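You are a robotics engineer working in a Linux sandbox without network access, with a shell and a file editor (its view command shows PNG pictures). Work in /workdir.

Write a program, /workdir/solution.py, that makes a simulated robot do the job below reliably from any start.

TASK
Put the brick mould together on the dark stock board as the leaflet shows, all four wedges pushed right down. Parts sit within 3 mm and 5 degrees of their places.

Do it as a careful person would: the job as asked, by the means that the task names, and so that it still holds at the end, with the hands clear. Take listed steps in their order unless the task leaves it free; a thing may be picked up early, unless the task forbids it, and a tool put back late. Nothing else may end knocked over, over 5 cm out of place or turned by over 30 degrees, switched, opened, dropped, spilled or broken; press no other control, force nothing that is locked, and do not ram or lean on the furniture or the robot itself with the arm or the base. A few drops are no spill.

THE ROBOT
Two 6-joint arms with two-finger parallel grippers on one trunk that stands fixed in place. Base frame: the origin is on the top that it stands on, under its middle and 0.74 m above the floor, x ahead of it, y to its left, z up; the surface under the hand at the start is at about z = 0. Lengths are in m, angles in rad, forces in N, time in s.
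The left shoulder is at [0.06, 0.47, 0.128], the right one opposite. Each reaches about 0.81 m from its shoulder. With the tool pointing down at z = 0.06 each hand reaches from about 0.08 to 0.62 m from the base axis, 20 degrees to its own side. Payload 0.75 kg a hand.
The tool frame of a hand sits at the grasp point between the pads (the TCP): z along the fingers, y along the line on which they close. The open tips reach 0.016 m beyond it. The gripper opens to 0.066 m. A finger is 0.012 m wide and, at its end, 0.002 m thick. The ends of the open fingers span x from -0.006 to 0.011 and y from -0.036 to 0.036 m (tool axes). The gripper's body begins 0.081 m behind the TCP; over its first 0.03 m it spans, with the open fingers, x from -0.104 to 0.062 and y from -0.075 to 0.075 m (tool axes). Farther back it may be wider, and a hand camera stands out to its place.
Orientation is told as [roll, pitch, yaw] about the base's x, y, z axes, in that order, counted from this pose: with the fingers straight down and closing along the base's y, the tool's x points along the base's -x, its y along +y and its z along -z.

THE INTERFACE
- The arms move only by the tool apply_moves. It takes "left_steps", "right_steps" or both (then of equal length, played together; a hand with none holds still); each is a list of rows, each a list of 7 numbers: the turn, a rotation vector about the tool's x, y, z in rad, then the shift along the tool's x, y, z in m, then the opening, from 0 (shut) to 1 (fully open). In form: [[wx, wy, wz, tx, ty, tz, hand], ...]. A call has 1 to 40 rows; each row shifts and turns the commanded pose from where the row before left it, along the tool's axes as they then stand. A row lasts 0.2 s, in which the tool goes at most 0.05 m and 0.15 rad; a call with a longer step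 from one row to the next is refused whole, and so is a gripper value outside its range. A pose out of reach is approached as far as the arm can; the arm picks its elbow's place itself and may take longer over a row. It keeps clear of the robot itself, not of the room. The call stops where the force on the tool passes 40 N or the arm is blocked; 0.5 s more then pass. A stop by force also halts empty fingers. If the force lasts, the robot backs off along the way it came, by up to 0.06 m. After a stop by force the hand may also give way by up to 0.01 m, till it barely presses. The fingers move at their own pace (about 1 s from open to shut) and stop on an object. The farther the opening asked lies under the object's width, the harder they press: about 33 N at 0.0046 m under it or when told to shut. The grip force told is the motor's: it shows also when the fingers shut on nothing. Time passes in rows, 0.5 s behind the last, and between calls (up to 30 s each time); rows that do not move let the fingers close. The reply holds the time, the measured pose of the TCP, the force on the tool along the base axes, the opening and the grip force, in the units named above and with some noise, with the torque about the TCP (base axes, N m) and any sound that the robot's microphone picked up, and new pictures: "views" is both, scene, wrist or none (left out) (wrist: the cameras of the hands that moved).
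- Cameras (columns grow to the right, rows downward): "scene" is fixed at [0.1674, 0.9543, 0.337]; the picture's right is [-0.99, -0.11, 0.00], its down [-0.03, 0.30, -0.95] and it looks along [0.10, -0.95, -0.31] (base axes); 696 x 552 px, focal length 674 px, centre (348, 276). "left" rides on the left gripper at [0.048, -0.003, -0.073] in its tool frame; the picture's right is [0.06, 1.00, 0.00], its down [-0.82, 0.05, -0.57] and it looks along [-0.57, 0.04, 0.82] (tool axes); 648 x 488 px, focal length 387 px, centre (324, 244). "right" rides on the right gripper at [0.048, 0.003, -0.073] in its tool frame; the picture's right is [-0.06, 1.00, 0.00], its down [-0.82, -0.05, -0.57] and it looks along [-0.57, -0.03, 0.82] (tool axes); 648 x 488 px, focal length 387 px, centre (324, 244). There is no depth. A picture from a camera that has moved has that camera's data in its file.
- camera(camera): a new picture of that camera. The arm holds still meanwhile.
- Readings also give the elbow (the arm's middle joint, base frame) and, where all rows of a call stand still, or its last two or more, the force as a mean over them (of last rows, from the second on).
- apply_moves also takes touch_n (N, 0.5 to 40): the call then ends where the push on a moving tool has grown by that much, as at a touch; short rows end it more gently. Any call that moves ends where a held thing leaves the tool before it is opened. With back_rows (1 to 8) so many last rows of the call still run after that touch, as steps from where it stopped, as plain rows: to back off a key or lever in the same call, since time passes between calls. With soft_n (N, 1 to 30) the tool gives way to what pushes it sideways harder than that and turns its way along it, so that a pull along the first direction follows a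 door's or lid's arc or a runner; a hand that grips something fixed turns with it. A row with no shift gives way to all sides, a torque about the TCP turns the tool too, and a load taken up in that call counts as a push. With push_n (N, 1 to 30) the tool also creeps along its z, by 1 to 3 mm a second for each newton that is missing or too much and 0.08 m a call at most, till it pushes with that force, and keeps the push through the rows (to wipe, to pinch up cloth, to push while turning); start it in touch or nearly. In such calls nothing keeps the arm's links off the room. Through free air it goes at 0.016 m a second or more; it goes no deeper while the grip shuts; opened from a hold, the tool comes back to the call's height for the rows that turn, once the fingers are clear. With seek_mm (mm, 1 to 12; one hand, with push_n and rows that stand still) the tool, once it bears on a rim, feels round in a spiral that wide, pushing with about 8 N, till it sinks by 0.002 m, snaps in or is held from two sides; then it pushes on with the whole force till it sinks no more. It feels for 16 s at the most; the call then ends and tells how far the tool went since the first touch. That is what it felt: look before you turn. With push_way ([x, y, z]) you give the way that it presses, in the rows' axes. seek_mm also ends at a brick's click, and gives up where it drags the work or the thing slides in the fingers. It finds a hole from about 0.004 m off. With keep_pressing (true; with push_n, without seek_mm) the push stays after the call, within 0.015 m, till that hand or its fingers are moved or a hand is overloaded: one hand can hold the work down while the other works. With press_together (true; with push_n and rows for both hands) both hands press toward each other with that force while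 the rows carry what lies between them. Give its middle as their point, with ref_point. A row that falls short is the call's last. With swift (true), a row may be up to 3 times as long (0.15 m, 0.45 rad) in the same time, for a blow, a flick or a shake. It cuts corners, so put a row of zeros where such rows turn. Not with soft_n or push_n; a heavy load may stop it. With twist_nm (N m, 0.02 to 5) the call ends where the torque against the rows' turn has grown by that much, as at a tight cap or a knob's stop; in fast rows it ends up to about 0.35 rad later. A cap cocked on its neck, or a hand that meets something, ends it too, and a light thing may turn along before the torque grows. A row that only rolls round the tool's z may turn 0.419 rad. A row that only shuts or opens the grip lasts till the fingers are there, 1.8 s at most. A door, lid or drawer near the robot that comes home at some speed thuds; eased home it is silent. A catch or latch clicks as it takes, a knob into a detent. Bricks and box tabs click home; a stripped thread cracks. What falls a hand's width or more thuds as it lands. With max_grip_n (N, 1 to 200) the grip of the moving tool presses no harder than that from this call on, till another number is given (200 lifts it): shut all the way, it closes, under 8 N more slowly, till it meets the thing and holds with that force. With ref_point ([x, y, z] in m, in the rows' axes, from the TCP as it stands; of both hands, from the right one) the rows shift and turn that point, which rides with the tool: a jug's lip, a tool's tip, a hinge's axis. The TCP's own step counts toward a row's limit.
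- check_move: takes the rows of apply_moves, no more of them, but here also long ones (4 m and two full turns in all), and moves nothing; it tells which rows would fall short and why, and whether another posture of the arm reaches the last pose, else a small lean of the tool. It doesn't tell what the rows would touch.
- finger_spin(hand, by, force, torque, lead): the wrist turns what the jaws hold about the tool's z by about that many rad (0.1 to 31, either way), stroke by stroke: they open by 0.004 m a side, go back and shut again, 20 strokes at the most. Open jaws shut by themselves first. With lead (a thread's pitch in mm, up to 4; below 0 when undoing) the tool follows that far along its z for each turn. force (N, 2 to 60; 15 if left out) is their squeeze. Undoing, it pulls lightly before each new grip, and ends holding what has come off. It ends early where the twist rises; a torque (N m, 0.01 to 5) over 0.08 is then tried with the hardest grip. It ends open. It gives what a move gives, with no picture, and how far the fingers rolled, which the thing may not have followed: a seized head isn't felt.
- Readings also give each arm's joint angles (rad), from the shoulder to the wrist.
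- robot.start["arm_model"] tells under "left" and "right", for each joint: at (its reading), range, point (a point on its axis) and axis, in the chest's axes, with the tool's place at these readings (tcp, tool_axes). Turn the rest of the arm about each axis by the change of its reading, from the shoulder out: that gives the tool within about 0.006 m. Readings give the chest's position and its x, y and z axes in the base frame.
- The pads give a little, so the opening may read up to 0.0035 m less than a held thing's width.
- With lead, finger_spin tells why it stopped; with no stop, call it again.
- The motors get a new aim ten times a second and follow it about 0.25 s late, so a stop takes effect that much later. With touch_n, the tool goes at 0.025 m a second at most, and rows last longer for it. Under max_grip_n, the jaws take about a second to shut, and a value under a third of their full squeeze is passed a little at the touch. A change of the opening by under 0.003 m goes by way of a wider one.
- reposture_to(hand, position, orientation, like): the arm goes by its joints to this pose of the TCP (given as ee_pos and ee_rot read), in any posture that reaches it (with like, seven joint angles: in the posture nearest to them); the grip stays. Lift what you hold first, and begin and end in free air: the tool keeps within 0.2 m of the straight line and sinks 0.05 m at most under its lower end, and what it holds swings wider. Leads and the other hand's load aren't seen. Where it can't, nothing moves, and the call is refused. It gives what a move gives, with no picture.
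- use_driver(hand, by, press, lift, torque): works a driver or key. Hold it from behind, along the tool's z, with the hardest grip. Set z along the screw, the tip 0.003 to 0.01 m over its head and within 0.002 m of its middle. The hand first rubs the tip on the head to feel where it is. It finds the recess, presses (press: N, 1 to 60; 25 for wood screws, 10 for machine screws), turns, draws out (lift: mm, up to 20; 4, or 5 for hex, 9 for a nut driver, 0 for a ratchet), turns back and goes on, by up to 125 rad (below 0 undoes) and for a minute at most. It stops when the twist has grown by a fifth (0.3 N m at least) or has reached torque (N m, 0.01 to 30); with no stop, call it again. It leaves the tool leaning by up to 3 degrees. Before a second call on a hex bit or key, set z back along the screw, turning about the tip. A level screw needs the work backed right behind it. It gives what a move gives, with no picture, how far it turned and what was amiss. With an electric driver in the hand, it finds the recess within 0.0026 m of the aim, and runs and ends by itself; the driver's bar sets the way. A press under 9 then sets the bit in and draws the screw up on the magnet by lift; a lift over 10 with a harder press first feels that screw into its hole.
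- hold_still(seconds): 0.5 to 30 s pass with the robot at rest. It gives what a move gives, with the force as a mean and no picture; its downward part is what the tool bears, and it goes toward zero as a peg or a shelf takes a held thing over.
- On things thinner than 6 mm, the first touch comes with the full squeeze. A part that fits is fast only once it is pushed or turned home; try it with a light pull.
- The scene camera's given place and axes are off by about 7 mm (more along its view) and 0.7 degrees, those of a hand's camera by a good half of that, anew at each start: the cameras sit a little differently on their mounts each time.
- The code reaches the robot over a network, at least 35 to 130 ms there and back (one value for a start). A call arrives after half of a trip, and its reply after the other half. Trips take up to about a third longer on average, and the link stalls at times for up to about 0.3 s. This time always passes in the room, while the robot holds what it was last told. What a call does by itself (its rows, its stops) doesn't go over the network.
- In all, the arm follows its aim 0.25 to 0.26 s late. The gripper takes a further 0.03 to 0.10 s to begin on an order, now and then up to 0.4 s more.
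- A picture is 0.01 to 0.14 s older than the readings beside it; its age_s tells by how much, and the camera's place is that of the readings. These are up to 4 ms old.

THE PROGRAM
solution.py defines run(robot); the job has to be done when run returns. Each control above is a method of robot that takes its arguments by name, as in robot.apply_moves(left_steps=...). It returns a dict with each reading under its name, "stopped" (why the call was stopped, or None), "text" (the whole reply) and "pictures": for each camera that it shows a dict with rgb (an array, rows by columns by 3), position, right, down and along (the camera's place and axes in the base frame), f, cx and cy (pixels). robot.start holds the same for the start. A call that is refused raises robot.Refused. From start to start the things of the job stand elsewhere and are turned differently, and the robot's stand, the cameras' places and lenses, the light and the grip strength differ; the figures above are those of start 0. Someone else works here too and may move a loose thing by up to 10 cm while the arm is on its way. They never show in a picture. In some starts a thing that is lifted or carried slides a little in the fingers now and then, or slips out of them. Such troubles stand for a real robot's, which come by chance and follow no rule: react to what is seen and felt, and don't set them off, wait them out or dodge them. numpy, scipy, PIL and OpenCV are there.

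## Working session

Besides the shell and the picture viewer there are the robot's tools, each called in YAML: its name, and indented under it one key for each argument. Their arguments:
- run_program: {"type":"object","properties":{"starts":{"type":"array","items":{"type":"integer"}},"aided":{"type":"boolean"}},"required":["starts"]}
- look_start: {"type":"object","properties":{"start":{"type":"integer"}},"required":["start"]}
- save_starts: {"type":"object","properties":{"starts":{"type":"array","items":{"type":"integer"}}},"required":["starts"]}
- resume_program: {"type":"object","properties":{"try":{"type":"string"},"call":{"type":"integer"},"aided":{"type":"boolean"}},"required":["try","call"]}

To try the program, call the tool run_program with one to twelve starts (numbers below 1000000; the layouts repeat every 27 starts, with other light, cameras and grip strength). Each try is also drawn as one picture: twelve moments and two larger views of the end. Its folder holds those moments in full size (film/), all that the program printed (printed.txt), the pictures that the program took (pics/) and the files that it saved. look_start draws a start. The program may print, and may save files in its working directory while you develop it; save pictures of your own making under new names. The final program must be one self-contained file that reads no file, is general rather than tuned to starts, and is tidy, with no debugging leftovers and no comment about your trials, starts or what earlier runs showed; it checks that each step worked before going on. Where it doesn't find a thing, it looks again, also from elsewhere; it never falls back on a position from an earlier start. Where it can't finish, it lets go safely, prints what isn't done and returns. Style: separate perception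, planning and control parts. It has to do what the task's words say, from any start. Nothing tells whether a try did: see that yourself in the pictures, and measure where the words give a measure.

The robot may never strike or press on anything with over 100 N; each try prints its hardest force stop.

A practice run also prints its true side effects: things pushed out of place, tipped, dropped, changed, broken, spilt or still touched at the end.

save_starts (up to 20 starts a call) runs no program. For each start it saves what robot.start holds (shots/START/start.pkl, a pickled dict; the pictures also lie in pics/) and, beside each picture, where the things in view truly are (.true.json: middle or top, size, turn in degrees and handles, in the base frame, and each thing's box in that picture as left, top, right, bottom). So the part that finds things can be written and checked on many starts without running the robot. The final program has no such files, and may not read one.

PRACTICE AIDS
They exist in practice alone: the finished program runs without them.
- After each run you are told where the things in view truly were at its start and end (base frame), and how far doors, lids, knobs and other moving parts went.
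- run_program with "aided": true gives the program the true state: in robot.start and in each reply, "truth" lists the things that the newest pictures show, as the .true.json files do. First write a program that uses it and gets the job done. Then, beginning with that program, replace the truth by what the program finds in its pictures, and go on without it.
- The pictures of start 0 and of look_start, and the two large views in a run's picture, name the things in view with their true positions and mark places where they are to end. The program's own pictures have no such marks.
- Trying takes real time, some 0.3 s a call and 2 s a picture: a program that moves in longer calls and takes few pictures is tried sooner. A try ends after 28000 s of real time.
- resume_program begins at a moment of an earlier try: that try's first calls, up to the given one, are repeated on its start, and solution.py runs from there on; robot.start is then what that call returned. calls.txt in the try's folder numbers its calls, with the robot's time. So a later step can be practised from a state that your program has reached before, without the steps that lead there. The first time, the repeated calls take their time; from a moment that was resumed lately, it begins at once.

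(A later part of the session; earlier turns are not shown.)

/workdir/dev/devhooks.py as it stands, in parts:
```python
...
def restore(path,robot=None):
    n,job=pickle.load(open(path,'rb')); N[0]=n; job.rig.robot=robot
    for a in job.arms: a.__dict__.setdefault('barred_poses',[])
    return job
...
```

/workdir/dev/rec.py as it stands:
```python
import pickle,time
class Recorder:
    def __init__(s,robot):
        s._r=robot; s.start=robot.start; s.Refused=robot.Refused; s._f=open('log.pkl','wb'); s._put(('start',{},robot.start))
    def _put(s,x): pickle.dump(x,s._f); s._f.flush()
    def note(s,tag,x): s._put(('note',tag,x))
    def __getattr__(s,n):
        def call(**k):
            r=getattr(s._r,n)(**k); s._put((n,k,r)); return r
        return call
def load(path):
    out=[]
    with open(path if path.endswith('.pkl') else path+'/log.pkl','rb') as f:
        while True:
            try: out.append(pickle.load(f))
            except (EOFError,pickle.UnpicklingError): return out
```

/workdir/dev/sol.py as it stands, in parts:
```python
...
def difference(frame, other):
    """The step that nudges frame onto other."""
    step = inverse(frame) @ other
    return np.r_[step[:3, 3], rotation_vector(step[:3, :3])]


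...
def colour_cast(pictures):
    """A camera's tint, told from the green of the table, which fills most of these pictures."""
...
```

View /workdir/out/m.png

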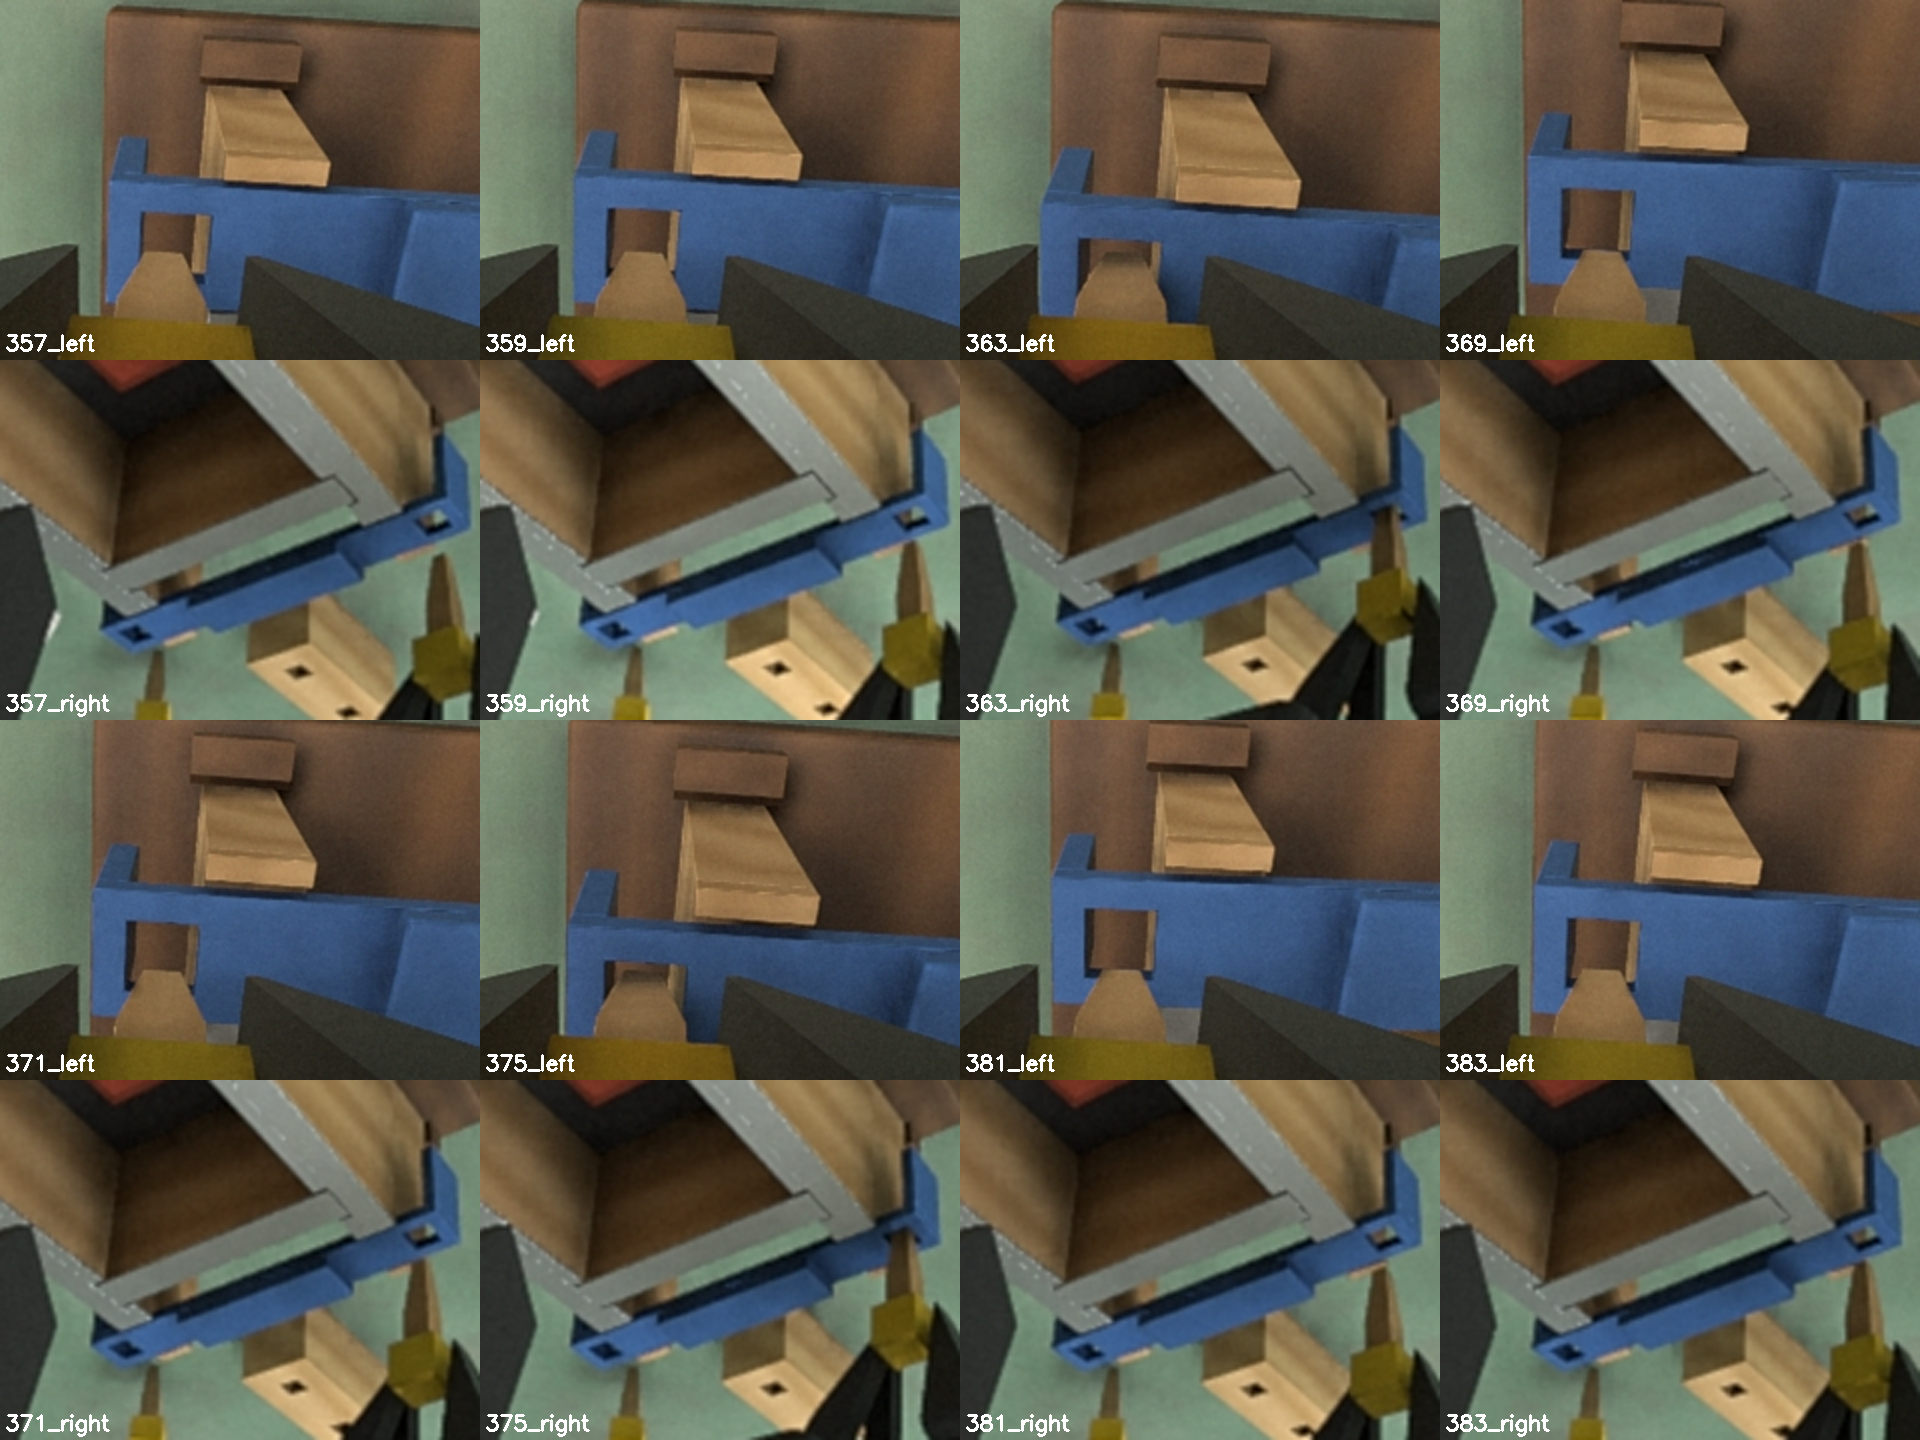

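```bash
cd /workdir && cat dev/devhooks.py | head -220; cat tools/build.py; python3 tools/build.py dev
```

```text
import numpy as np,cv2,pickle,os,time as _t
from rec import Recorder
np.set_printoptions(precision=3,suppress=True,linewidth=200)
G=None; last={}; N=[0,0]; OUT='.'; DRAW=True
def g():
    if G is not None: return G
    import sol; return vars(sol)
class Spy(Recorder):
    def __getattr__(s,n):
        f=Recorder.__getattr__(s,n)
        def call(**k):
            r=f(**k); N[0]+=1; last.update({a:b for a,b in r.items() if a!='pictures'})
            if r.get('stopped'): print('   STOP',N[0],r['stopped'])
            return r
        return call
class Replay:
    class Refused(Exception): pass
    def __init__(s,log): s.log=[x for x in log if x[0]!='note']; s.start=s.log[0][2]; s.i=0
    def __getattr__(s,n):
        def call(**k):
            s.i+=1
            if s.i>=len(s.log): raise SystemExit('log ends')
            r=s.log[s.i][2]; N[0]+=1; last.update({a:b for a,b in r.items() if a!='pictures'})
            if r.get('stopped'): print('   STOP',N[0],r['stopped'])
            return r
        return call
def wrap(robot):
    N[:]=0,0; last.clear()
    return robot if isinstance(robot,Replay) else Spy(robot)
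def time(): return f"{last.get('t',0):.0f} call {N[0]} cpu {_t.process_time():.0f}"
def force(arm): return np.array(last[arm.hand+'_ft_force'])
def draw(v,things,sc=1,wanted=None):
    im=np.clip(v.rgb[:,:,::-1]*np.where(v.hidden[...,None],.6,1),0,255).astype(np.uint8)
    im=cv2.resize(im,None,fx=sc,fy=sc,interpolation=cv2.INTER_CUBIC if sc>1 else cv2.INTER_AREA).copy()
    if things:
        e=g()['Edges'](v,things,wanted or things); off,w=e.search(3)
        for u,o,ww in zip(e.pixels,off,w):
            cv2.circle(im,tuple(((u+.5)*sc*4-2).round().astype(int)),3,(0,255,0) if ww>.1 and abs(o)<1.2 else (0,255,255) if ww>.1 else (255,0,255),-1,cv2.LINE_AA,2)
    return im
def surveyed(job,views):
    S=g(); sc=job.scene
    print('survey',time(),{k:sc.missing(k) for k in S['STOCK'] if sc.missing(k)},'leaflet',[t.pose[:2,3] for t in sc.leaflets],'board',sc.board.pose[:2,3])
    print('  ',' '.join(f"{t.kind}({t.centre[0]:.3f},{t.centre[1]:.3f},{t.centre[2]:.3f})" for t in sc.loose))
    if DRAW:
        ims=[draw(v,sc.things,.6) for v in views]; ims+=[ims[0]*0]*(-len(ims)%4)
        cv2.imwrite(f'{OUT}/v{N[0]:03d}_survey.jpg',np.vstack([np.hstack(ims[i:i+4]) for i in range(0,len(ims),4)]))
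def saw(job,tag,arm,views,thing,before):
    if not isinstance(views,list): views=[views]
    S=g(); d=S['difference'](before,thing.pose)*1e3; view=views[0]; shares=[S['support']([v],job.scene.things,thing)[0] for v in views]
    print(f"   {tag} #{N[0]} {'/'.join(f'{s:.2f}' for s in shares)} moved {d.round(1)} slop {np.concatenate([v.slop*1e3 for v in views]).round(1)}"+(f" grip {(S['difference'](S['inverse'](arm.grip)@S['pose'](S['PAD']),S['inverse'](thing.pose)@view.tool@S['pose'](S['PAD']))*1e3).round(1)}" if tag=='held' else ''))
    if DRAW:
        im=np.hstack([draw(v,job.scene.things) for v in views]); cv2.putText(im,f'{N[0]} {tag} {thing.kind} {shares[0]:.2f}',(5,478),0,.7,(255,255,255),2); cv2.imwrite(f'{OUT}/v{N[0]:03d}_{tag}.jpg',im)
def planned(p):
    S=g(); print(f"{p.thing.kind} {p.arm.hand} from {p.thing.centre.round(3)} to {p.place or p.goal[:3,3]} lean {np.degrees(np.pi-S['tilt_of'](p.grip)):.0f} cost {p.cost:.1f} t {time()}")
def make(name): return object.__new__(g()[name])
def maketuple(name,vals): return g()[name](*vals)
def shape(key): return g()['SHAPES'][key]
def nothing(): return None
class P(pickle.Pickler):
    def reducer_override(s,o):
        S=g(); c=type(o); n=c.__name__
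        if isinstance(o,(Spy,Replay)): return nothing,()
        if n=='Shape': return shape,([k for k,v in S['SHAPES'].items() if v is o][0],)
        if S.get(n) is c and n not in ('Rotation',):
            if isinstance(o,tuple): return maketuple,(n,tuple(o))
            return make,(n,),o.__dict__
        return NotImplemented
def checkpoint(job):
    with open(f'{OUT}/ck{N[0]:03d}.pkl','wb') as f: P(f).dump((N[0],job))
def restore(path,robot=None):
    n,job=pickle.load(open(path,'rb')); N[0]=n; job.rig.robot=robot
    for a in job.arms: a.__dict__.setdefault('barred_poses',[])
    return job
def run(robot):
    robot=wrap(robot); S=g()
    if robot.start.get('t',0)>1 and os.path.exists('/workdir/dev/resume.py'):
        ns=dict(S,robot=robot,restore=lambda p:restore('/workdir/runs/'+p,robot),print=print); exec(open('/workdir/dev/resume.py').read(),ns)
    else: S['Job'](robot).run()
    print('end',time())
import builtins
LOUD=False
def dprint(*a):
    s=' '.join(map(str,a))
    if LOUD: builtins.print(s); return
    with open(f'{OUT}/dev.txt','a') as f: f.write(s+'\n')
    if s.startswith(('Not done','Done','Setback')): builtins.print(s,f'[{N[0]}]')
print=dprint
import glob,sys,re
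src='\n\n'.join(open(f).read().rstrip('\n')+'\n' for f in sorted(glob.glob('/workdir/src/m*.py')))
open('/workdir/dev/sol.py','w').write(src+'\n\nimport devhooks as DEV\n')
final=''.join(l for l in src.splitlines(True) if not l.rstrip().endswith('#DEV'))
open('/workdir/dev/final.py','w').write(final)
if 'final' in sys.argv: open('/workdir/solution.py','w').write(final)
if 'dev' in sys.argv: open('/workdir/solution.py','w').write(src+'\n\nimport sys; sys.path.insert(0,"/workdir/dev"); import devhooks as DEV; DEV.S=sys.modules.get(__name__) or type("M",(),{})(); DEV.G=globals(); print=DEV.dprint\n')
print(final.count('\n'),'lines')
2086 lines
```

run_program:
  starts: [226,253]
  aided: true

```text
start 226: the program ran to its end; ended at 1232 s after 314 calls; force stops 5, the hardest at 44 N; side effects: none; picture: runs/038_start226/film.png
truly, at the start (base frame, m): frog block middle [0.159, 0.092, 0.01], turned -43.0 degrees; mould side middle [0.358, 0.31, 0.041], turned 0.0 degrees; mould end middle [0.242, 0.36, 0.041], turned -105.0 degrees; steel yoke middle [0.345, 0.229, 0.022], turned -61.0 degrees; wedge middle [0.566, 0.364, 0.031], turned 145.0 degrees; wedge middle [0.522, 0.409, 0.031], turned -111.0 degrees; mould side middle [0.418, -0.163, 0.041], turned 177.0 degrees; mould end middle [0.197, -0.232, 0.041], turned -92.0 degrees; steel yoke middle [0.293, -0.322, 0.022], turned 62.0 degrees; wedge middle [0.606, -0.223, 0.031], turned 129.0 degrees; wedge middle [0.477, -0.396, 0.031], turned -162.0 degrees; wedge holder middle [0.46, -0.255, 0.024], turned -90.0 degrees; wedge holder middle [0.46, 0.395, 0.024], turned -90.0 degrees; leaflet middle [0.672, 0.083, 0.133], turned -93.0 degrees
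truly, at the end (base frame, m): frog block middle [0.359, 0.496, 0.01], turned 60.0 degrees; mould side middle [0.358, 0.311, 0.041], turned 0.0 degrees; mould end middle [0.242, 0.36, 0.041], turned -105.0 degrees; steel yoke middle [0.525, 0.553, 0.022], turned 31.0 degrees; wedge middle [0.522, 0.409, 0.031], turned -111.0 degrees; mould side middle [0.418, -0.163, 0.041], turned 177.0 degrees; mould end middle [0.197, -0.232, 0.041], turned -92.0 degrees; steel yoke middle [0.293, -0.322, 0.022], turned 62.0 degrees; wedge middle [0.606, -0.223, 0.031], turned 129.0 degrees; wedge middle [0.477, -0.396, 0.031], turned -162.0 degrees; wedge holder middle [0.46, 0.395, 0.024], turned -90.0 degrees; wedge holder middle [0.46, -0.255, 0.024], turned -90.0 degrees
Setback: something has been moved [18]
Setback: the fingers were stopped on their way [26]
Setback: the frog will not go in [84]
Setback: the fingers were stopped on their way [104]
Setback: stopped in row 1 (left hand): the force on the tool passed its limit at 40 N (the readings are from after the stop); the commanded pose is now the measured one [113]
Setback: something has been moved [146]
Setback: no frog is to be seen within reach [147]
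Setback: stopped in row 1 (left hand): the force on the tool passed its limit at 40 N (the readings are from after the stop); the commanded pose is now the measured one [164]
Setback: stopped in row 3 (left hand): the force on the tool passed its limit at 44 N (the readings are from after the stop); the commanded pose is now the measured one [182]
Setback: no frog is to be seen within reach [192]
Setback: something has been moved [202]
Setback: no frog is to be seen within reach [203]
Setback: the frog will not go in [266]
Setback: stopped in row 3 (left hand): the force on the tool passed its limit at 43 N (the readings are from after the stop); the commanded pose is now the measured one [285]
Setback: no frog is to be seen within reach [295]
Setback: stopped in row 1 (left hand): the force on the tool passed its limit at 40 N (the readings are from after the stop); the commanded pose is now the measured one [311]
Not done, still to be put in: frog, side, side, end, end, yoke, yoke, wedge, wedge, wedge, wedge [314]

start 253: the program ran to its end; ended at 985 s after 358 calls; force stops 0; side effects: none; picture: runs/038_start253/film.png
truly, at the start (base frame, m): frog block middle [0.159, 0.092, 0.01], turned -43.0 degrees; mould side middle [0.358, 0.31, 0.041], turned 0.0 degrees; mould end middle [0.242, 0.36, 0.041], turned -105.0 degrees; steel yoke middle [0.345, 0.229, 0.022], turned -61.0 degrees; wedge middle [0.566, 0.364, 0.031], turned 145.0 degrees; wedge middle [0.522, 0.409, 0.031], turned -111.0 degrees; mould side middle [0.418, -0.163, 0.041], turned 177.0 degrees; mould end middle [0.197, -0.232, 0.041], turned -92.0 degrees; steel yoke middle [0.293, -0.322, 0.022], turned 62.0 degrees; wedge middle [0.606, -0.223, 0.031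], turned 129.0 degrees; wedge middle [0.477, -0.396, 0.031], turned -162.0 degrees; wedge holder middle [0.46, -0.255, 0.024], turned -90.0 degrees; leaflet middle [0.672, 0.083, 0.133], turned -93.0 degrees; wedge holder middle [0.46, 0.395, 0.024], turned -90.0 degrees
truly, at the end (base frame, m): frog block middle [0.379, 0.071, 0.042], turned 90.0 degrees; mould side middle [0.443, 0.071, 0.061], turned -90.0 degrees; mould end middle [0.379, 0.193, 0.061], turned -90.0 degrees; steel yoke middle [0.381, 0.228, 0.089], turned -90.0 degrees; wedge middle [0.301, 0.228, 0.092], turned 90.0 degrees; wedge middle [0.46, 0.228, 0.092], turned -90.0 degrees; mould side middle [0.316, 0.069, 0.061], turned 90.0 degrees; mould end middle [0.379, -0.053, 0.061], turned -90.0 degrees; steel yoke middle [0.379, -0.088, 0.089], turned 91.0 degrees; wedge middle [0.459, -0.087, 0.092], turned 180.0 degrees; wedge holder middle [0.46, 0.395, 0.024], turned -90.0 degrees; wedge holder middle [0.46, -0.255, 0.024], turned -90.0 degrees
Done: the mould is together. [358]
```

```bash
cd /workdir && cp out/final_037.py solution.py && head -90 runs/038_start226/dev.txt | cut -c1-220; cat src/m3a_calibration.py; cat src/m2b_hand.py
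```

```text
board [0.379 0.074] [np.float64(0.8), np.float64(0.75)]
   cand leaflet 0.59 [0.67 0.09 0.  ]
   cand side 0.48 [0.355 0.315 0.   ]
   cand end 0.12 [ 0.445 -0.26   0.   ]
   cand holder 0.60 [0.455 0.39  0.   ]
   cand yoke 0.35 [ 0.265 -0.305  0.   ]
   cand yoke 0.26 [ 0.34  -0.345  0.   ]
   cand wedge 0.48 [0.52  0.405 0.   ]
   cand end 0.34 [0.23  0.365 0.   ]
   cand end 0.45 [0.255 0.36  0.   ]
   cand yoke 0.56 [0.345 0.235 0.   ]
survey 30 call 8 cpu 61 {'end': 1} leaflet [array([0.672, 0.086])] board [0.378 0.074]
   side(0.417,-0.160,0.041) side(0.356,0.314,0.041) end(0.195,-0.228,0.041) holder(0.459,-0.251,0.024) holder(0.459,0.399,0.024) yoke(0.292,-0.318,0.021) frog(0.157,0.096,0.010) wedge(0.476,-0.393,0.031) wedge(0.605,-0.2
   cand leaflet 0.48 [0.66 0.1  0.  ]
   cand end 0.25 [0.235 0.365 0.   ]
   cand holder 0.36 [0.455 0.4   0.   ]
   cand wedge 0.22 [0.555 0.37  0.   ]
   cand wedge 0.17 [0.531 0.372 0.003]
   cand wedge 0.06 [ 0.5   -0.295  0.003]
   cand wedge 0.06 [ 0.426 -0.302  0.003]
survey 88 call 16 cpu 108 {} leaflet [array([0.672, 0.09 ])] board [0.373 0.072]
   side(0.412,-0.162,0.041) side(0.351,0.313,0.041) end(0.190,-0.230,0.041) holder(0.454,-0.253,0.024) yoke(0.286,-0.320,0.021) frog(0.152,0.094,0.010) wedge(0.471,-0.395,0.031) wedge(0.600,-0.222,0.031) wedge(0.516,0.41
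yoke left from [0.338 0.232 0.022] to [0.35 0.48 0.  ] lean 10 cost 5.9 t 88 call 16 cpu 119
   sight #18 0.04 moved [  3.6   0.5  -0.2   1.5   9.8 -11. ] slop [-0.4 -0.1 -1.3  1.1 -3.8 -1.2]
Setback: something has been moved
yoke left from [0.309 0.201 0.02 ] to [0.35 0.48 0.  ] lean 25 cost 13.1 t 129 call 19 cpu 126
   sight #21 0.63 moved [-1.9  1.5 -2.  47.8 29.8 -1.8] slop [ 0.6  0.2 -1.3 -0.6 -3.4 -2. ]
   sight #23 0.65 moved [ 0.1  2.6  0.4 89.2  5.9 -2. ] slop [-0.1  0.8 -1.5 -1.1 -4.2 -1.8]
Setback: the fingers were stopped on their way
frog left from [0.152 0.093 0.01 ] to ('frog', 0) lean 10 cost 1.0 t 148 call 27 cpu 131
   sight #29 0.99 moved [-0.5  0.1  0.   0.2 -0.2 17.6] slop [-6.   5.9  2.2  9.9 -2.3 -8.1]
   sight #31 0.98 moved [ 0.8 -0.4 -0.   0.3 -0.2 -0.4] slop [-6.1  6.1  1.9 12.  -0.5 -7.8]
   grasp miss [ 0.6 -0.5  4.7 -2.5  6.4  2.8]
   held #37 0.88 moved [ 1.2 -0.   0.1  7.9  2.6 -5.2] slop [-6.3  6.   1.3 12.6 -0.5 -6.7] grip [ 0.9  0.1 -0.2  9.2 -2.6 -2.7]
   lookout [ 0.925  0.137  1.666  0.065  0.848 -0.244]
   held #40 0.83/0.77 moved [ 7.4 -6.8 -0.9 -2.2 -1.3  0.2] slop [-13.7  -0.7   1.1  10.8  -3.3  -7.    6.2  -2.3  -2.3   2.   -3.5  -4.6] grip [ 0.  -0.   0.1 -3.9 -1.5 -0.4]
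   held #42 0.83/0.68 moved [ 1.7 -0.7 -1.3 -0.3 -2.4 -1.2] slop [-15.6  -1.4   2.2  10.   -6.2  -5.9   6.3  -2.1  -2.    3.7  -3.8  -5.5] grip [-0.1  0.   0.1 -0.9 -0.5 -0.2]
   align 0 miss 2.1 dz 0.8
   align 1 miss 1.5 dz -0.4
   align 2 miss 1.3 dz 1.8
   align 3 miss 1.6 dz 0.4
   lower 4 at 10.6 miss 1.4 [ 3.  -0.2 16.7]
   wiggled at 9.9 miss 1.5 [-9.  11.   7.2]
   held #50 0.77/0.80 moved [  0.8   0.1   1.1  -1.6 -12.7   6.6] slop [-16.   -1.3   1.6  13.5  -6.5  -7.9   7.   -2.2  -1.7   3.1  -6.8  -5.7] grip [ 0.  -0.   0.6  0.8 12.4  4.1]
   held #52 0.78/0.67 moved [ 0.1 -0.1 -0.1  1.3 -1.1 -2.5] slop [-16.2  -1.4   1.7  11.5  -8.2  -5.9   6.9  -2.2  -1.6   4.   -6.8  -6.5] grip [-0.1  0.   0.1 -0.3 -0.6 -0.1]
   align 0 miss 0.7 dz 0.2
   lower 4 at 10.7 miss 1.0 [ 1.9  0.3 16.6]
   wiggled at 10.6 miss 1.6 [-4.7  6.2  6.5]
   held #57 0.82/0.82 moved [ 0.4  0.3  0.6 -2.  -6.7  3.7] slop [-16.5  -1.    1.3  14.   -6.1  -6.6   6.9  -1.9  -1.7   4.7  -5.2  -6.6] grip [ 0.  -0.   0.2 -0.2  8.9  2.5]
   held #59 0.81/0.82 moved [-0.  -0.  -0.3 -0.1 -0.9 -1.2] slop [-16.5  -1.1   1.7  13.5  -8.1  -5.6   6.9  -1.8  -1.7   5.5  -6.5  -6.8] grip [-0.   0.   0.1 -0.4 -1.  -0.2]
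   align 0 miss 1.4 dz 1.0
   align 1 miss 0.9 dz 0.6
   align 2 miss 1.2 dz -0.2
   align 3 miss 1.5 dz 0.7
   lower 4 at 10.8 miss 2.2 [ 0.7 -1.4 16.5]
   wiggled at 10.6 miss 2.5 [-8.2 10.1  5.9]
   held #67 0.82/0.82 moved [ 0.1 -0.3  0.7 -1.7 -9.6  2.2] slop [-16.4  -1.4   1.3  15.4  -5.3  -6.5   6.8  -2.1  -1.7   4.7  -5.   -6.4] grip [-0.  -0.   0.3 -0.2 12.4  0.9]
   held #69 0.84/0.82 moved [ 0.2  0.3 -0.4 -1.1 -0.1  0.2] slop [-16.7  -1.1   1.7  15.9  -7.2  -6.5   6.8  -2.   -1.5   5.6  -6.7  -6.8] grip [-0.   0.   0.1 -0.7 -1.8  0. ]
   align 0 miss 1.6 dz -1.2
   align 1 miss 2.4 dz 0.5
   align 2 miss 0.4 dz 1.5
   lower 4 at 10.7 miss 2.9 [ 0.6 -0.8 13.4]
   wiggled at 10.4 miss 3.6 [-8.5  9.6  6.2]
   held #76 0.83/0.83 moved [  0.4   0.1   0.8   1.6 -11.3   1.6] slop [-16.8  -1.1   1.3  15.1  -6.8  -7.7   6.7  -2.   -1.5   5.3  -6.1  -6.6] grip [-0.  -0.   0.4  0.6 11.7  0.6]
   held #78 0.85/0.84 moved [-0.1  0.1 -0.3 -2.1  0.7 -0.9] slop [-16.8  -0.9   1.6  16.6  -7.3  -6.4   6.9  -1.8  -1.3   6.   -6.8  -7.1] grip [ 0.   0.   0.  -0.4 -1.2 -0. ]
   align 0 miss 2.1 dz -3.0
   align 1 miss 0.8 dz -2.0
   lower 4 at 10.6 miss 1.5 [ 1.6 -1.7 15. ]
   wiggled at 10.4 miss 1.7 [-8.   8.1  5.3]
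   held #84 0.84/0.82 moved [ 0.3 -0.5  0.5 -0.2 -7.4  1.9] slop [-16.9  -1.4   1.3  16.8  -6.7  -7.5   6.9  -1.9  -1.4   5.2  -6.1  -6.5] grip [ 0.  -0.   0.3 -0.3  8.   0.7]
Setback: the frog will not go in
   held #89 0.86 moved [ 0.3 -0.  -0.2  1.2  2.1 -0.3] slop [-16.9  -1.4   1.3  16.8  -6.7  -7.5] grip [ 0.3  0.  -0.1  1.3 -2.2 -0.1]
   align 0 miss 1.5 dz 0.0
   align 1 miss 0.9 dz -0.2
   sight #97 0.97 moved [-2.1  2.2 -0.  -0.2  0.1  7.2] slop [-16.5  -1.6  -1.2  10.   -9.9  -9.4]
yoke left from [0.303 0.208 0.019] to [0.31 0.6  0.  ] lean 0 cost 4.6 t 353 call 97 cpu 152
   sight #99 0.74 moved [   6.8  -10.2   -0.4 -113.5  -33.9   26.5] slop [-6.2 -0.2  1.5  6.2  3.6  5.4]
   sight #101 0.77 moved [  0.2  -3.4  -0.4 -47.1  11.1  -2.6] slop [-4.6  1.2  1.2  4.9  1.2  5.9]
Setback: the fingers were stopped on their way
yoke left from [0.314 0.203 0.018] to [0.55 0.52 0.  ] lean 10 cost 13.7 t 373 call 105 cpu 157
   sight #107 0.61 moved [-2.2 -1.   0.8  4.7  7.8  4. ] slop [ 0.6  0.2  0.4 -0.2  1.5 -2.6]
   sight #109 0.55 moved [-0.6  1.1 -0.  59.5  9.2  1.7] slop [ 0.4  0.7  0.6 -0.5  1.5 -3. ]
   grasp miss [ 0.  -1.2  4.7  2.   4.8  5.6]
   STOP 113 stopped in row 1 (left hand): the force on the tool passed its limit at 40 N (the readings are from after the stop); the commanded pose is now the measured one
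Setback: stopped in row 1 (left hand): the force on the tool passed its limit at 40 N (the readings are from after the stop); the commanded pose is now the measured one
   cand side 0.45 [0.355 0.315 0.   ]
   cand holder 0.35 [0.46  0.395 0.   ]
   cand yoke 0.23 [0.34 0.23 0.  ]
   cand yoke 0.15 [0.315 0.215 0.   ]
   cand yoke 0.14 [0.365 0.24  0.   ]
# ======================================================================================
# Perception: calibration, pictures, fitting solids to edges, finding things
# ======================================================================================


class Calibration:
    """Where a hand and its camera truly are in the posture that the motors report.

    The values are a shift and a turn of the arm's foot, an offset for each joint and a scale of the
    focal length. The slop is what the newest picture showed of the tool's pose beyond them.
    """

    SPREAD = np.r_[[4 * MM] * 3, [0.012] * 3, [0.03] * 6, 0.003]

    def __init__(self, linkage, mount):
        self.linkage, self.mount = linkage, mount
        self.values = np.zeros(len(self.SPREAD))
        self.slop = np.zeros(6)
        self.colour_cast = np.zeros(2, np.float32)

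    def _foot(self, values):
        shoulder = pose(self.linkage.shoulder)
        return nudged(shoulder, values[:6]) @ inverse(shoulder)

    def model(self, q, values):
        return self._foot(values) @ self.linkage.tool(q + values[6:12])

    def slopes(self, q):
        """How the tool moves, in its own axes, with each of the values."""
        tool = self.model(q, self.values)
        return np.array([difference(tool, self.model(q, self.values + change)) / 1e-5
                         for change in np.eye(len(self.values)) * 1e-5]).T

    def tool(self, q):
        return nudged(self.model(q, self.values), self.slop)

    def joints(self, tool):
        bare = inverse(self._foot(self.values)) @ tool @ inverse(nudged(np.eye(4), self.slop))
        return self.linkage.joints(bare) - self.values[6:12]
FULL_GAP = 66 * MM
PAD = np.array([2.9, 0, 12.5]) * MM

# One finger in the tool's axes, in millimetres, with y counted outwards from its pad.
FINGER_TIP = [(-2.0, 0, 16.4), (7.74, 0.12, 16.7), (7.6, 1.73, 17.4)]
FINGER_OUTLINE = [(FINGER_TIP[0], (-22.55, 5.76, -40), np.linspace(0.04, 0.98, 30)),
                  (FINGER_TIP[1], FINGER_TIP[0], np.linspace(0.15, 0.85, 8)),
                  ((14.24, 15.55, -15), FINGER_TIP[2], np.linspace(0.25, 0.96, 20)),
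                  (FINGER_TIP[2], FINGER_TIP[1], np.array([0.4, 0.6]))]
FINGER_HULLS = [[*FINGER_TIP, (18.3, 24.1, -35), (-33.5, 8.8, -70), (0, 45, -60)],
                [(21.5, 5, -39.5), (21.5, 26, -38.5), (15, 38, -41), (-33.5, 8.8, -70), (0, 45, -60)]]
FINGER_CARRIAGE = [(28, 19, -38.5), (28, 80, -38.5), (-33, 19, -70), (-33, 80, -70)]
KNUCKLES = np.array([(0, 40, -30), (0, -40, -30)]) * MM
BODY_HULLS = [loft((-81, (-104, 62), 75), (-111, (-130, 65), 75), (-200, (-130, 65), 75)),
              box((30, 75), 25, (-100, -60))]


def on_fingers(corners, gap):
    """Points of one finger, in the tool's axes on each of the two."""
    points = np.array(corners) * MM + (0, gap / 2, 0)
    return [points, points * (1, -1, 1)]


def finger_hulls(gap):
    return [points for corners in FINGER_HULLS for points in on_fingers(corners, gap)]


@functools.cache
def hand_shape(gap_mm):
    return Shape([(corners, VAGUE) for corners in
                  [points / MM for points in finger_hulls(gap_mm * MM)] + BODY_HULLS])
```

```bash
cd /workdir && ls runs/038_start226 | head -80 | tr '\n' ' '; head -30 runs/038_start253/dev.txt | cut -c1-220; cat tools/t_replay.py; cat tools/tr.py | head -60; ls tools
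```

```text
calls.txt ck000.pkl ck008.pkl ck016.pkl ck019.pkl ck027.pkl ck040.pkl ck097.pkl ck105.pkl ck115.pkl ck124.pkl ck147.pkl ck156.pkl ck166.pkl ck175.pkl ck183.pkl ck192.pkl ck200.pkl ck203.pkl ck212.pkl ck225.pkl ck278.pkl ck286.pkl ck295.pkl ck303.pkl dev.txt film film.png log.pkl pics printed.txt solution.py v008_survey.jpg v016_survey.jpg v018_sight.jpg v021_sight.jpg v023_sight.jpg v029_sight.jpg v031_sight.jpg v037_held.jpg v040_held.jpg v042_held.jpg v050_held.jpg v052_held.jpg v057_held.jpg v059_held.jpg v067_held.jpg v069_held.jpg v076_held.jpg v078_held.jpg v084_held.jpg v089_held.jpg v097_sight.jpg v099_sight.jpg v101_sight.jpg v107_sight.jpg v109_sight.jpg v124_survey.jpg v126_sight.jpg v128_sight.jpg v134_held.jpg v136_held.jpg v146_sight.jpg v156_survey.jpg v158_sight.jpg v160_sight.jpg v175_survey.jpg v177_sight.jpg v179_sight.jpg v192_survey.jpg v200_survey.jpg v202_sight.jpg v212_survey.jpg v214_sight.jpg v216_sight.jpg v222_held.jpg v225_held.jpg v227_held.jpg v233_held.jpg v235_held.jpg board [0.375 0.07 ] [np.float64(0.84), np.float64(0.72)]
survey 29 call 8 cpu 57 {} leaflet [array([0.669, 0.083])] board [0.375 0.071]
   side(0.353,0.311,0.041) side(0.413,-0.163,0.041) end(0.192,-0.231,0.041) end(0.237,0.360,0.041) holder(0.455,0.396,0.024) holder(0.455,-0.254,0.024) yoke(0.288,-0.321,0.021) yoke(0.340,0.230,0.022) frog(0.154,0.093,0.
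yoke left from [0.34  0.23  0.022] to [0.35 0.48 0.  ] lean 10 cost 5.9 t 29 call 8 cpu 66
   sight #10 0.97 moved [-1.6 -0.  -2.1  0.5 14.9 -0.4] slop [ 0.1 -1.2  0.2  0.7 -2.9 -4.2]
   sight #12 0.98 moved [-0.3 -0.1  0.  -2.1 -2.7 -2.6] slop [-0.2 -1.4  0.4  0.3 -3.1 -2.3]
   grasp miss [-0.3 -1.2 -0.3 -1.4 -0.4  0.2]
   held #18 0.90 moved [ 0.3 -0.5 -0.5 -0.7  8.5  3. ] slop [ 0.7 -1.   0.3  0.6 -6.6 -3.3] grip [ 0.2 -0.1 -0.6  1.5  5.   1.9]
   held #20 0.95 moved [ 0.2 -0.   0.5  3.5 -7.  -2.8] slop [ 0.5 -0.8 -0.1  4.5  1.2 -2. ] grip [-0.   0.   0.1  0.   0.8 -0.7]
   align 0 miss 0.8 dz -0.2
   align 1 miss 1.3 dz -1.9
   align 2 miss 0.8 dz 0.1
   sight #29 0.97 moved [ 3.4 -0.7 -0.   0.   0.2  1.3] slop [ 2.  -1.3 -1.7  3.3  0.9  0. ]
frog left from [0.153 0.093 0.01 ] to ('frog', 0) lean 10 cost 1.0 t 110 call 29 cpu 70
   sight #31 0.98 moved [ 0.6  0.8  0.   0.   0.  -5.2] slop [ 1.3  0.1 -0.   4.1  0.2 -0.7]
   sight #33 0.98 moved [ 0.2 -0.3  0.   0.  -0.   0.4] slop [ 1.1  0.2  0.2  4.3  0.  -0.7]
   grasp miss [-0.7 -0.9 -1.9  1.8 -4.3 -1.7]
   held #39 0.89 moved [ 0.2 -0.3  0.1  4.8  3.1  2.7] slop [ 1.1 -0.2 -0.2  2.7  1.4 -2.5] grip [ 0.2 -0.  -0.3  2.7 -1.7  1.8]
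   lookout [ 0.926  0.138  1.662  0.063  0.849 -0.241]
   held #42 0.96/0.89 moved [ 1.6  0.1  0.4 -6.3  1.6 -2.2] slop [-0.7 -0.  -0.8  4.2  2.3  0.2  0.1  0.1 -0.3 -0.9 -3.3 -2.5] grip [-0.2  0.   0.2 -4.3 -0.8 -0.7]
   held #44 0.97/0.73 moved [ 0.1 -0.1  0.3  0.6 -0.5 -1. ] slop [-0.7 -0.1 -1.1  3.2  2.   0.8  0.3 -0.2 -0.2  0.  -2.6 -2.3] grip [-0.   0.   0.  -0.3  0.2 -0.3]
   align 0 miss 2.0 dz 0.3
   align 1 miss 3.0 dz 3.8
   align 2 miss 1.0 dz 1.3
   lower 4 at 1.4 miss 0.9 [ 2.5 -2.3  2.9]
   lower -4 at 0.5 miss 0.3 [-1.1  3.1 12.3]
   placed #53 0.96/0.86 moved [ 0.3  0.5  0.9 -1.9 -3.2 -0.7] slop [-0.8  0.2 -0.6  4.3  1.8 -1.2  0.1  0.  -0.3 -0.5 -3.7 -3. ]
side left from [0.353 0.312 0.041] to ('side', 0) lean 20 cost 1.9 t 171 call 53 cpu 77
   sight #56 0.93 moved [-0.5  1.3 -0.  -0.   0.1  1.3] slop [ 0.8  0.6  0.1  0.8 -2.8 -1.5]
   sight #58 0.94 moved [ 0.2 -0.1 -0.  -0.   0.2  0.5] slop [ 0.7  0.8 -0.  -0.4 -2.1 -1.6]
"""t_replay.py RUN ck : replay from a checkpoint with the logged replies"""
import sys,os; sys.path.insert(0,'/workdir/dev')
import sol,devhooks as DEV
from rec import load
DEV.LOUD=True; DEV.DRAW=False; DEV.OUT='/workdir/out/replay'
d='/workdir/runs/'+sys.argv[1]; R=DEV.Replay(load(d))
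for ck in map(int,sys.argv[2:]):
    job=DEV.restore(f'{d}/ck{ck:03d}.pkl',R); R.i=ck
    try: job.advance(job.scene.left_to_do[0])
    except sol.Setback as e: print('Setback',e)
"""tr.py RUN first last kinds : dev log between calls, with truth"""
import sys,re; sys.path.insert(0,'/workdir/dev')
from rec import load
import numpy as np
d='/workdir/runs/'+sys.argv[1]; a,b=int(sys.argv[2]),int(sys.argv[3]); kinds=sys.argv[4].split(',')
L=[x for x in load(d) if x[0]!='note']; n=0
for line in open(d+'/dev.txt'):
    m=re.search(r'#(\d+)|call (\d+)',line)
    if m: n=int(m.group(1) or m.group(2))
    if a<=n<=b:
        line=re.sub(r' slop \[[^]]*\]','',line.rstrip()); line=re.sub(r' +',' ',line)
        if line.startswith((' align',' cand',' grasp')) and len(sys.argv)<6: continue
        if m and m.group(1): line+='  T '+' '.join(f"{t['name'].split()[-1][0]}({t['centre'][0]*1e3:.0f},{t['centre'][1]*1e3:.0f},{t['centre'][2]*1e3:.0f},{t['yaw']:.0f},t{t['tilt']})" for t in L[n][2].get('truth',[]) if t['name'].split()[-1] in kinds and abs(t['centre'][0]-.36)<.15 and (t['centre'][2]>.055 or len(sys.argv)>5))
        print(line[:230])
an1.py
an2.py
an3.py
an4.py
build.py
bundle.py
bundle2.py
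c46.py
cache_moves.py
cache_reg.py
cache_survey.py
cover.py
crop.py
drift.py
ed.py
elb.py
fing0.py
fingerfit.py
fingerfit2.py
fric.py
guard.py
lag2.py
lag3.py
lag4.py
lag5.py
lagfit.py
lagshow.py
layouts.py
m.py
mont.py
montage0.py
odd.py
off.py
offs.py
plot.py
rect.py
regs.py
replay.py
show.py
slim.py
stats.py
t_b2.py
t_bias.py
t_board.py
t_c.py
t_drop.py
t_err.py
t_fall.py
t_find.py
t_leaf.py
t_link.py
t_load.py
t_load2.py
t_mem.py
t_mem2.py
t_moved.py
t_plan.py
t_replay.py
t_show.py
t_turn.py
t_turn2.py
t_turn3.py
t_turn4.py
t_views.py
tr.py
```

```bash
cd /workdir && export OMP_NUM_THREADS=1 OPENBLAS_NUM_THREADS=1 && cat > tools/t_cal.py <<'EOF'
import sys,os,pickle; sys.path.insert(0,'/workdir/dev')
import numpy as np, sol,devhooks as DEV
for a in sys.argv[1:]:
    run,ck=a.split(':')
    j=DEV.restore(f'/workdir/runs/{run}/ck{int(ck):03d}.pkl'); j0=DEV.restore(f'/workdir/runs/{run}/ck000.pkl')
    for arm,a0 in zip(j.arms,j0.arms):
        c=arm.calibration
        print(a,arm.hand,'vals',(c.values*1e3).round(1),'mount',(sol.difference(a0.calibration.mount,c.mount)*1e3).round(1),'cast',c.colour_cast.round(2))
EOF
python3 tools/t_cal.py 038_start226:8 038_start226:16 038_start226:124 038_start253:8 034_start205:8 034_start206:8 033_start16:8 033_start22:8 033_start3:8; cat dev/rec.py
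```

```text
038_start226:8 left vals [ -6.7  -1.1   6.   -5.   10.8  -0.7  -4.1   4.1 -23.9 -16.   19.  -17.1  -1.6] mount [ 0.7 -4.5 11.8  0.5  0.1  0.2] cast [0.13 0.04]
038_start226:8 right vals [  6.6   0.8   1.6   0.3   4.2  -2.7 -17.    2.   -1.1  50.4  50.7 -24.1  -1.8] mount [ 0.6  6.2 -5.8 -3.9 -8.3 -1.1] cast [0.08 0.06]
038_start226:16 left vals [ -0.5   0.9   1.6  -9.6  -4.7  -2.5 -15.4   8.5 -35.6 -21.2  36.6 -33.    2.5] mount [ 0.7 -4.5 11.8  0.5  0.1  0.2] cast [0.13 0.04]
038_start226:16 right vals [  1.9  -1.    1.1   2.6   1.9  -2.7 -17.1   3.2  -0.8  50.7  51.7 -23.8  -0.9] mount [ 0.6  6.2 -5.8 -3.9 -8.3 -1.1] cast [0.08 0.06]
038_start226:124 left vals [ -6.2  -0.8   5.9  -0.8   5.2   0.2   1.2  -0.6 -17.3 -25.2  20.8 -16.6   0.1] mount [ 0.7 -4.5 11.8  0.5  0.1  0.2] cast [0.13 0.04]
038_start226:124 right vals [  5.7   0.5  -0.2   4.5   3.5  -2.5 -15.5   8.2 -12.4  48.1  58.4 -24.1  -1.5] mount [ 0.6  6.2 -5.8 -3.9 -8.3 -1.1] cast [0.08 0.06]
038_start253:8 left vals [ -4.1   1.8  -0.4  -1.6   4.    0.7   4.5   0.1  -6.2 -23.7   8.  -12.9  -3.6] mount [-1.5 -0.5 -4.4 -1.8  7.  -6.4] cast [0.1  0.04]
038_start253:8 right vals [  4.1  -1.9   1.8   0.5   3.9  -2.5 -15.8   1.1   0.   50.4  51.6 -23.7  -2.2] mount [-0.1  5.1 -6.3 -2.9 -3.6  2.1] cast [0.11 0.06]
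034_start205:8 left vals [  0.3   0.1  -1.4   7.1   4.9  -2.3 -14.6   2.8 -17.5  54.9   1.9 -34.2  -1.9] mount [-3.   1.2  5.  -4.1  6.9 -2.9] cast [0.11 0.02]
034_start205:8 right vals [ -0.3   0.1  -0.5   0.7   1.2  -1.2  -7.6   1.5  -6.4  23.9  -3.2 -26.   -1.7] mount [-2.3 -4.7  0.1  2.1 -8.7  5.3] cast [0.12 0.02]
034_start206:8 left vals [  2.7  -1.4   1.7   7.2  -0.   -1.3  -8.    3.6  -1.4  40.6 -10.7  23.3  -1.1] mount [-1.3  1.8  8.2  4.  -0.1 -6.3] cast [0.12 0.04]
034_start206:8 right vals [ -2.5   1.8  -0.5  -3.   -5.1  -0.1  -0.7   5.4  -4.7  -3.1 -36.9  20.   -2. ] mount [  1.   -3.6   4.6  -4.  -10.9  -2.8] cast [0.1  0.02]
import pickle,time
class Recorder:
    def __init__(s,robot):
        s._r=robot; s.start=robot.start; s.Refused=robot.Refused; s._f=open('log.pkl','wb'); s._put(('start',{},robot.start))
    def _put(s,x): pickle.dump(x,s._f); s._f.flush()
    def note(s,tag,x): s._put(('note',tag,x))
    def __getattr__(s,n):
        def call(**k):
            r=getattr(s._r,n)(**k); s._put((n,k,r)); return r
        return call
def load(path):
    out=[]
    with open(path if path.endswith('.pkl') else path+'/log.pkl','rb') as f:
        while True:
            try: out.append(pickle.load(f))
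            except (EOFError,pickle.UnpicklingError): return outTraceback (most recent call last):
  File "/workdir/tools/t_cal.py", line 5, in <module>
    j=DEV.restore(f'/workdir/runs/{run}/ck{int(ck):03d}.pkl'); j0=DEV.restore(f'/workdir/runs/{run}/ck000.pkl')
  File "/workdir/dev/devhooks.py", line 71, in restore
    n,job=pickle.load(open(path,'rb')); N[0]=n; job.rig.robot=robot
                      ~~~~^^^^^^^^^^^
FileNotFoundError: [Errno 2] No such file or directory: '/workdir/runs/033_start16/ck008.pkl'
```

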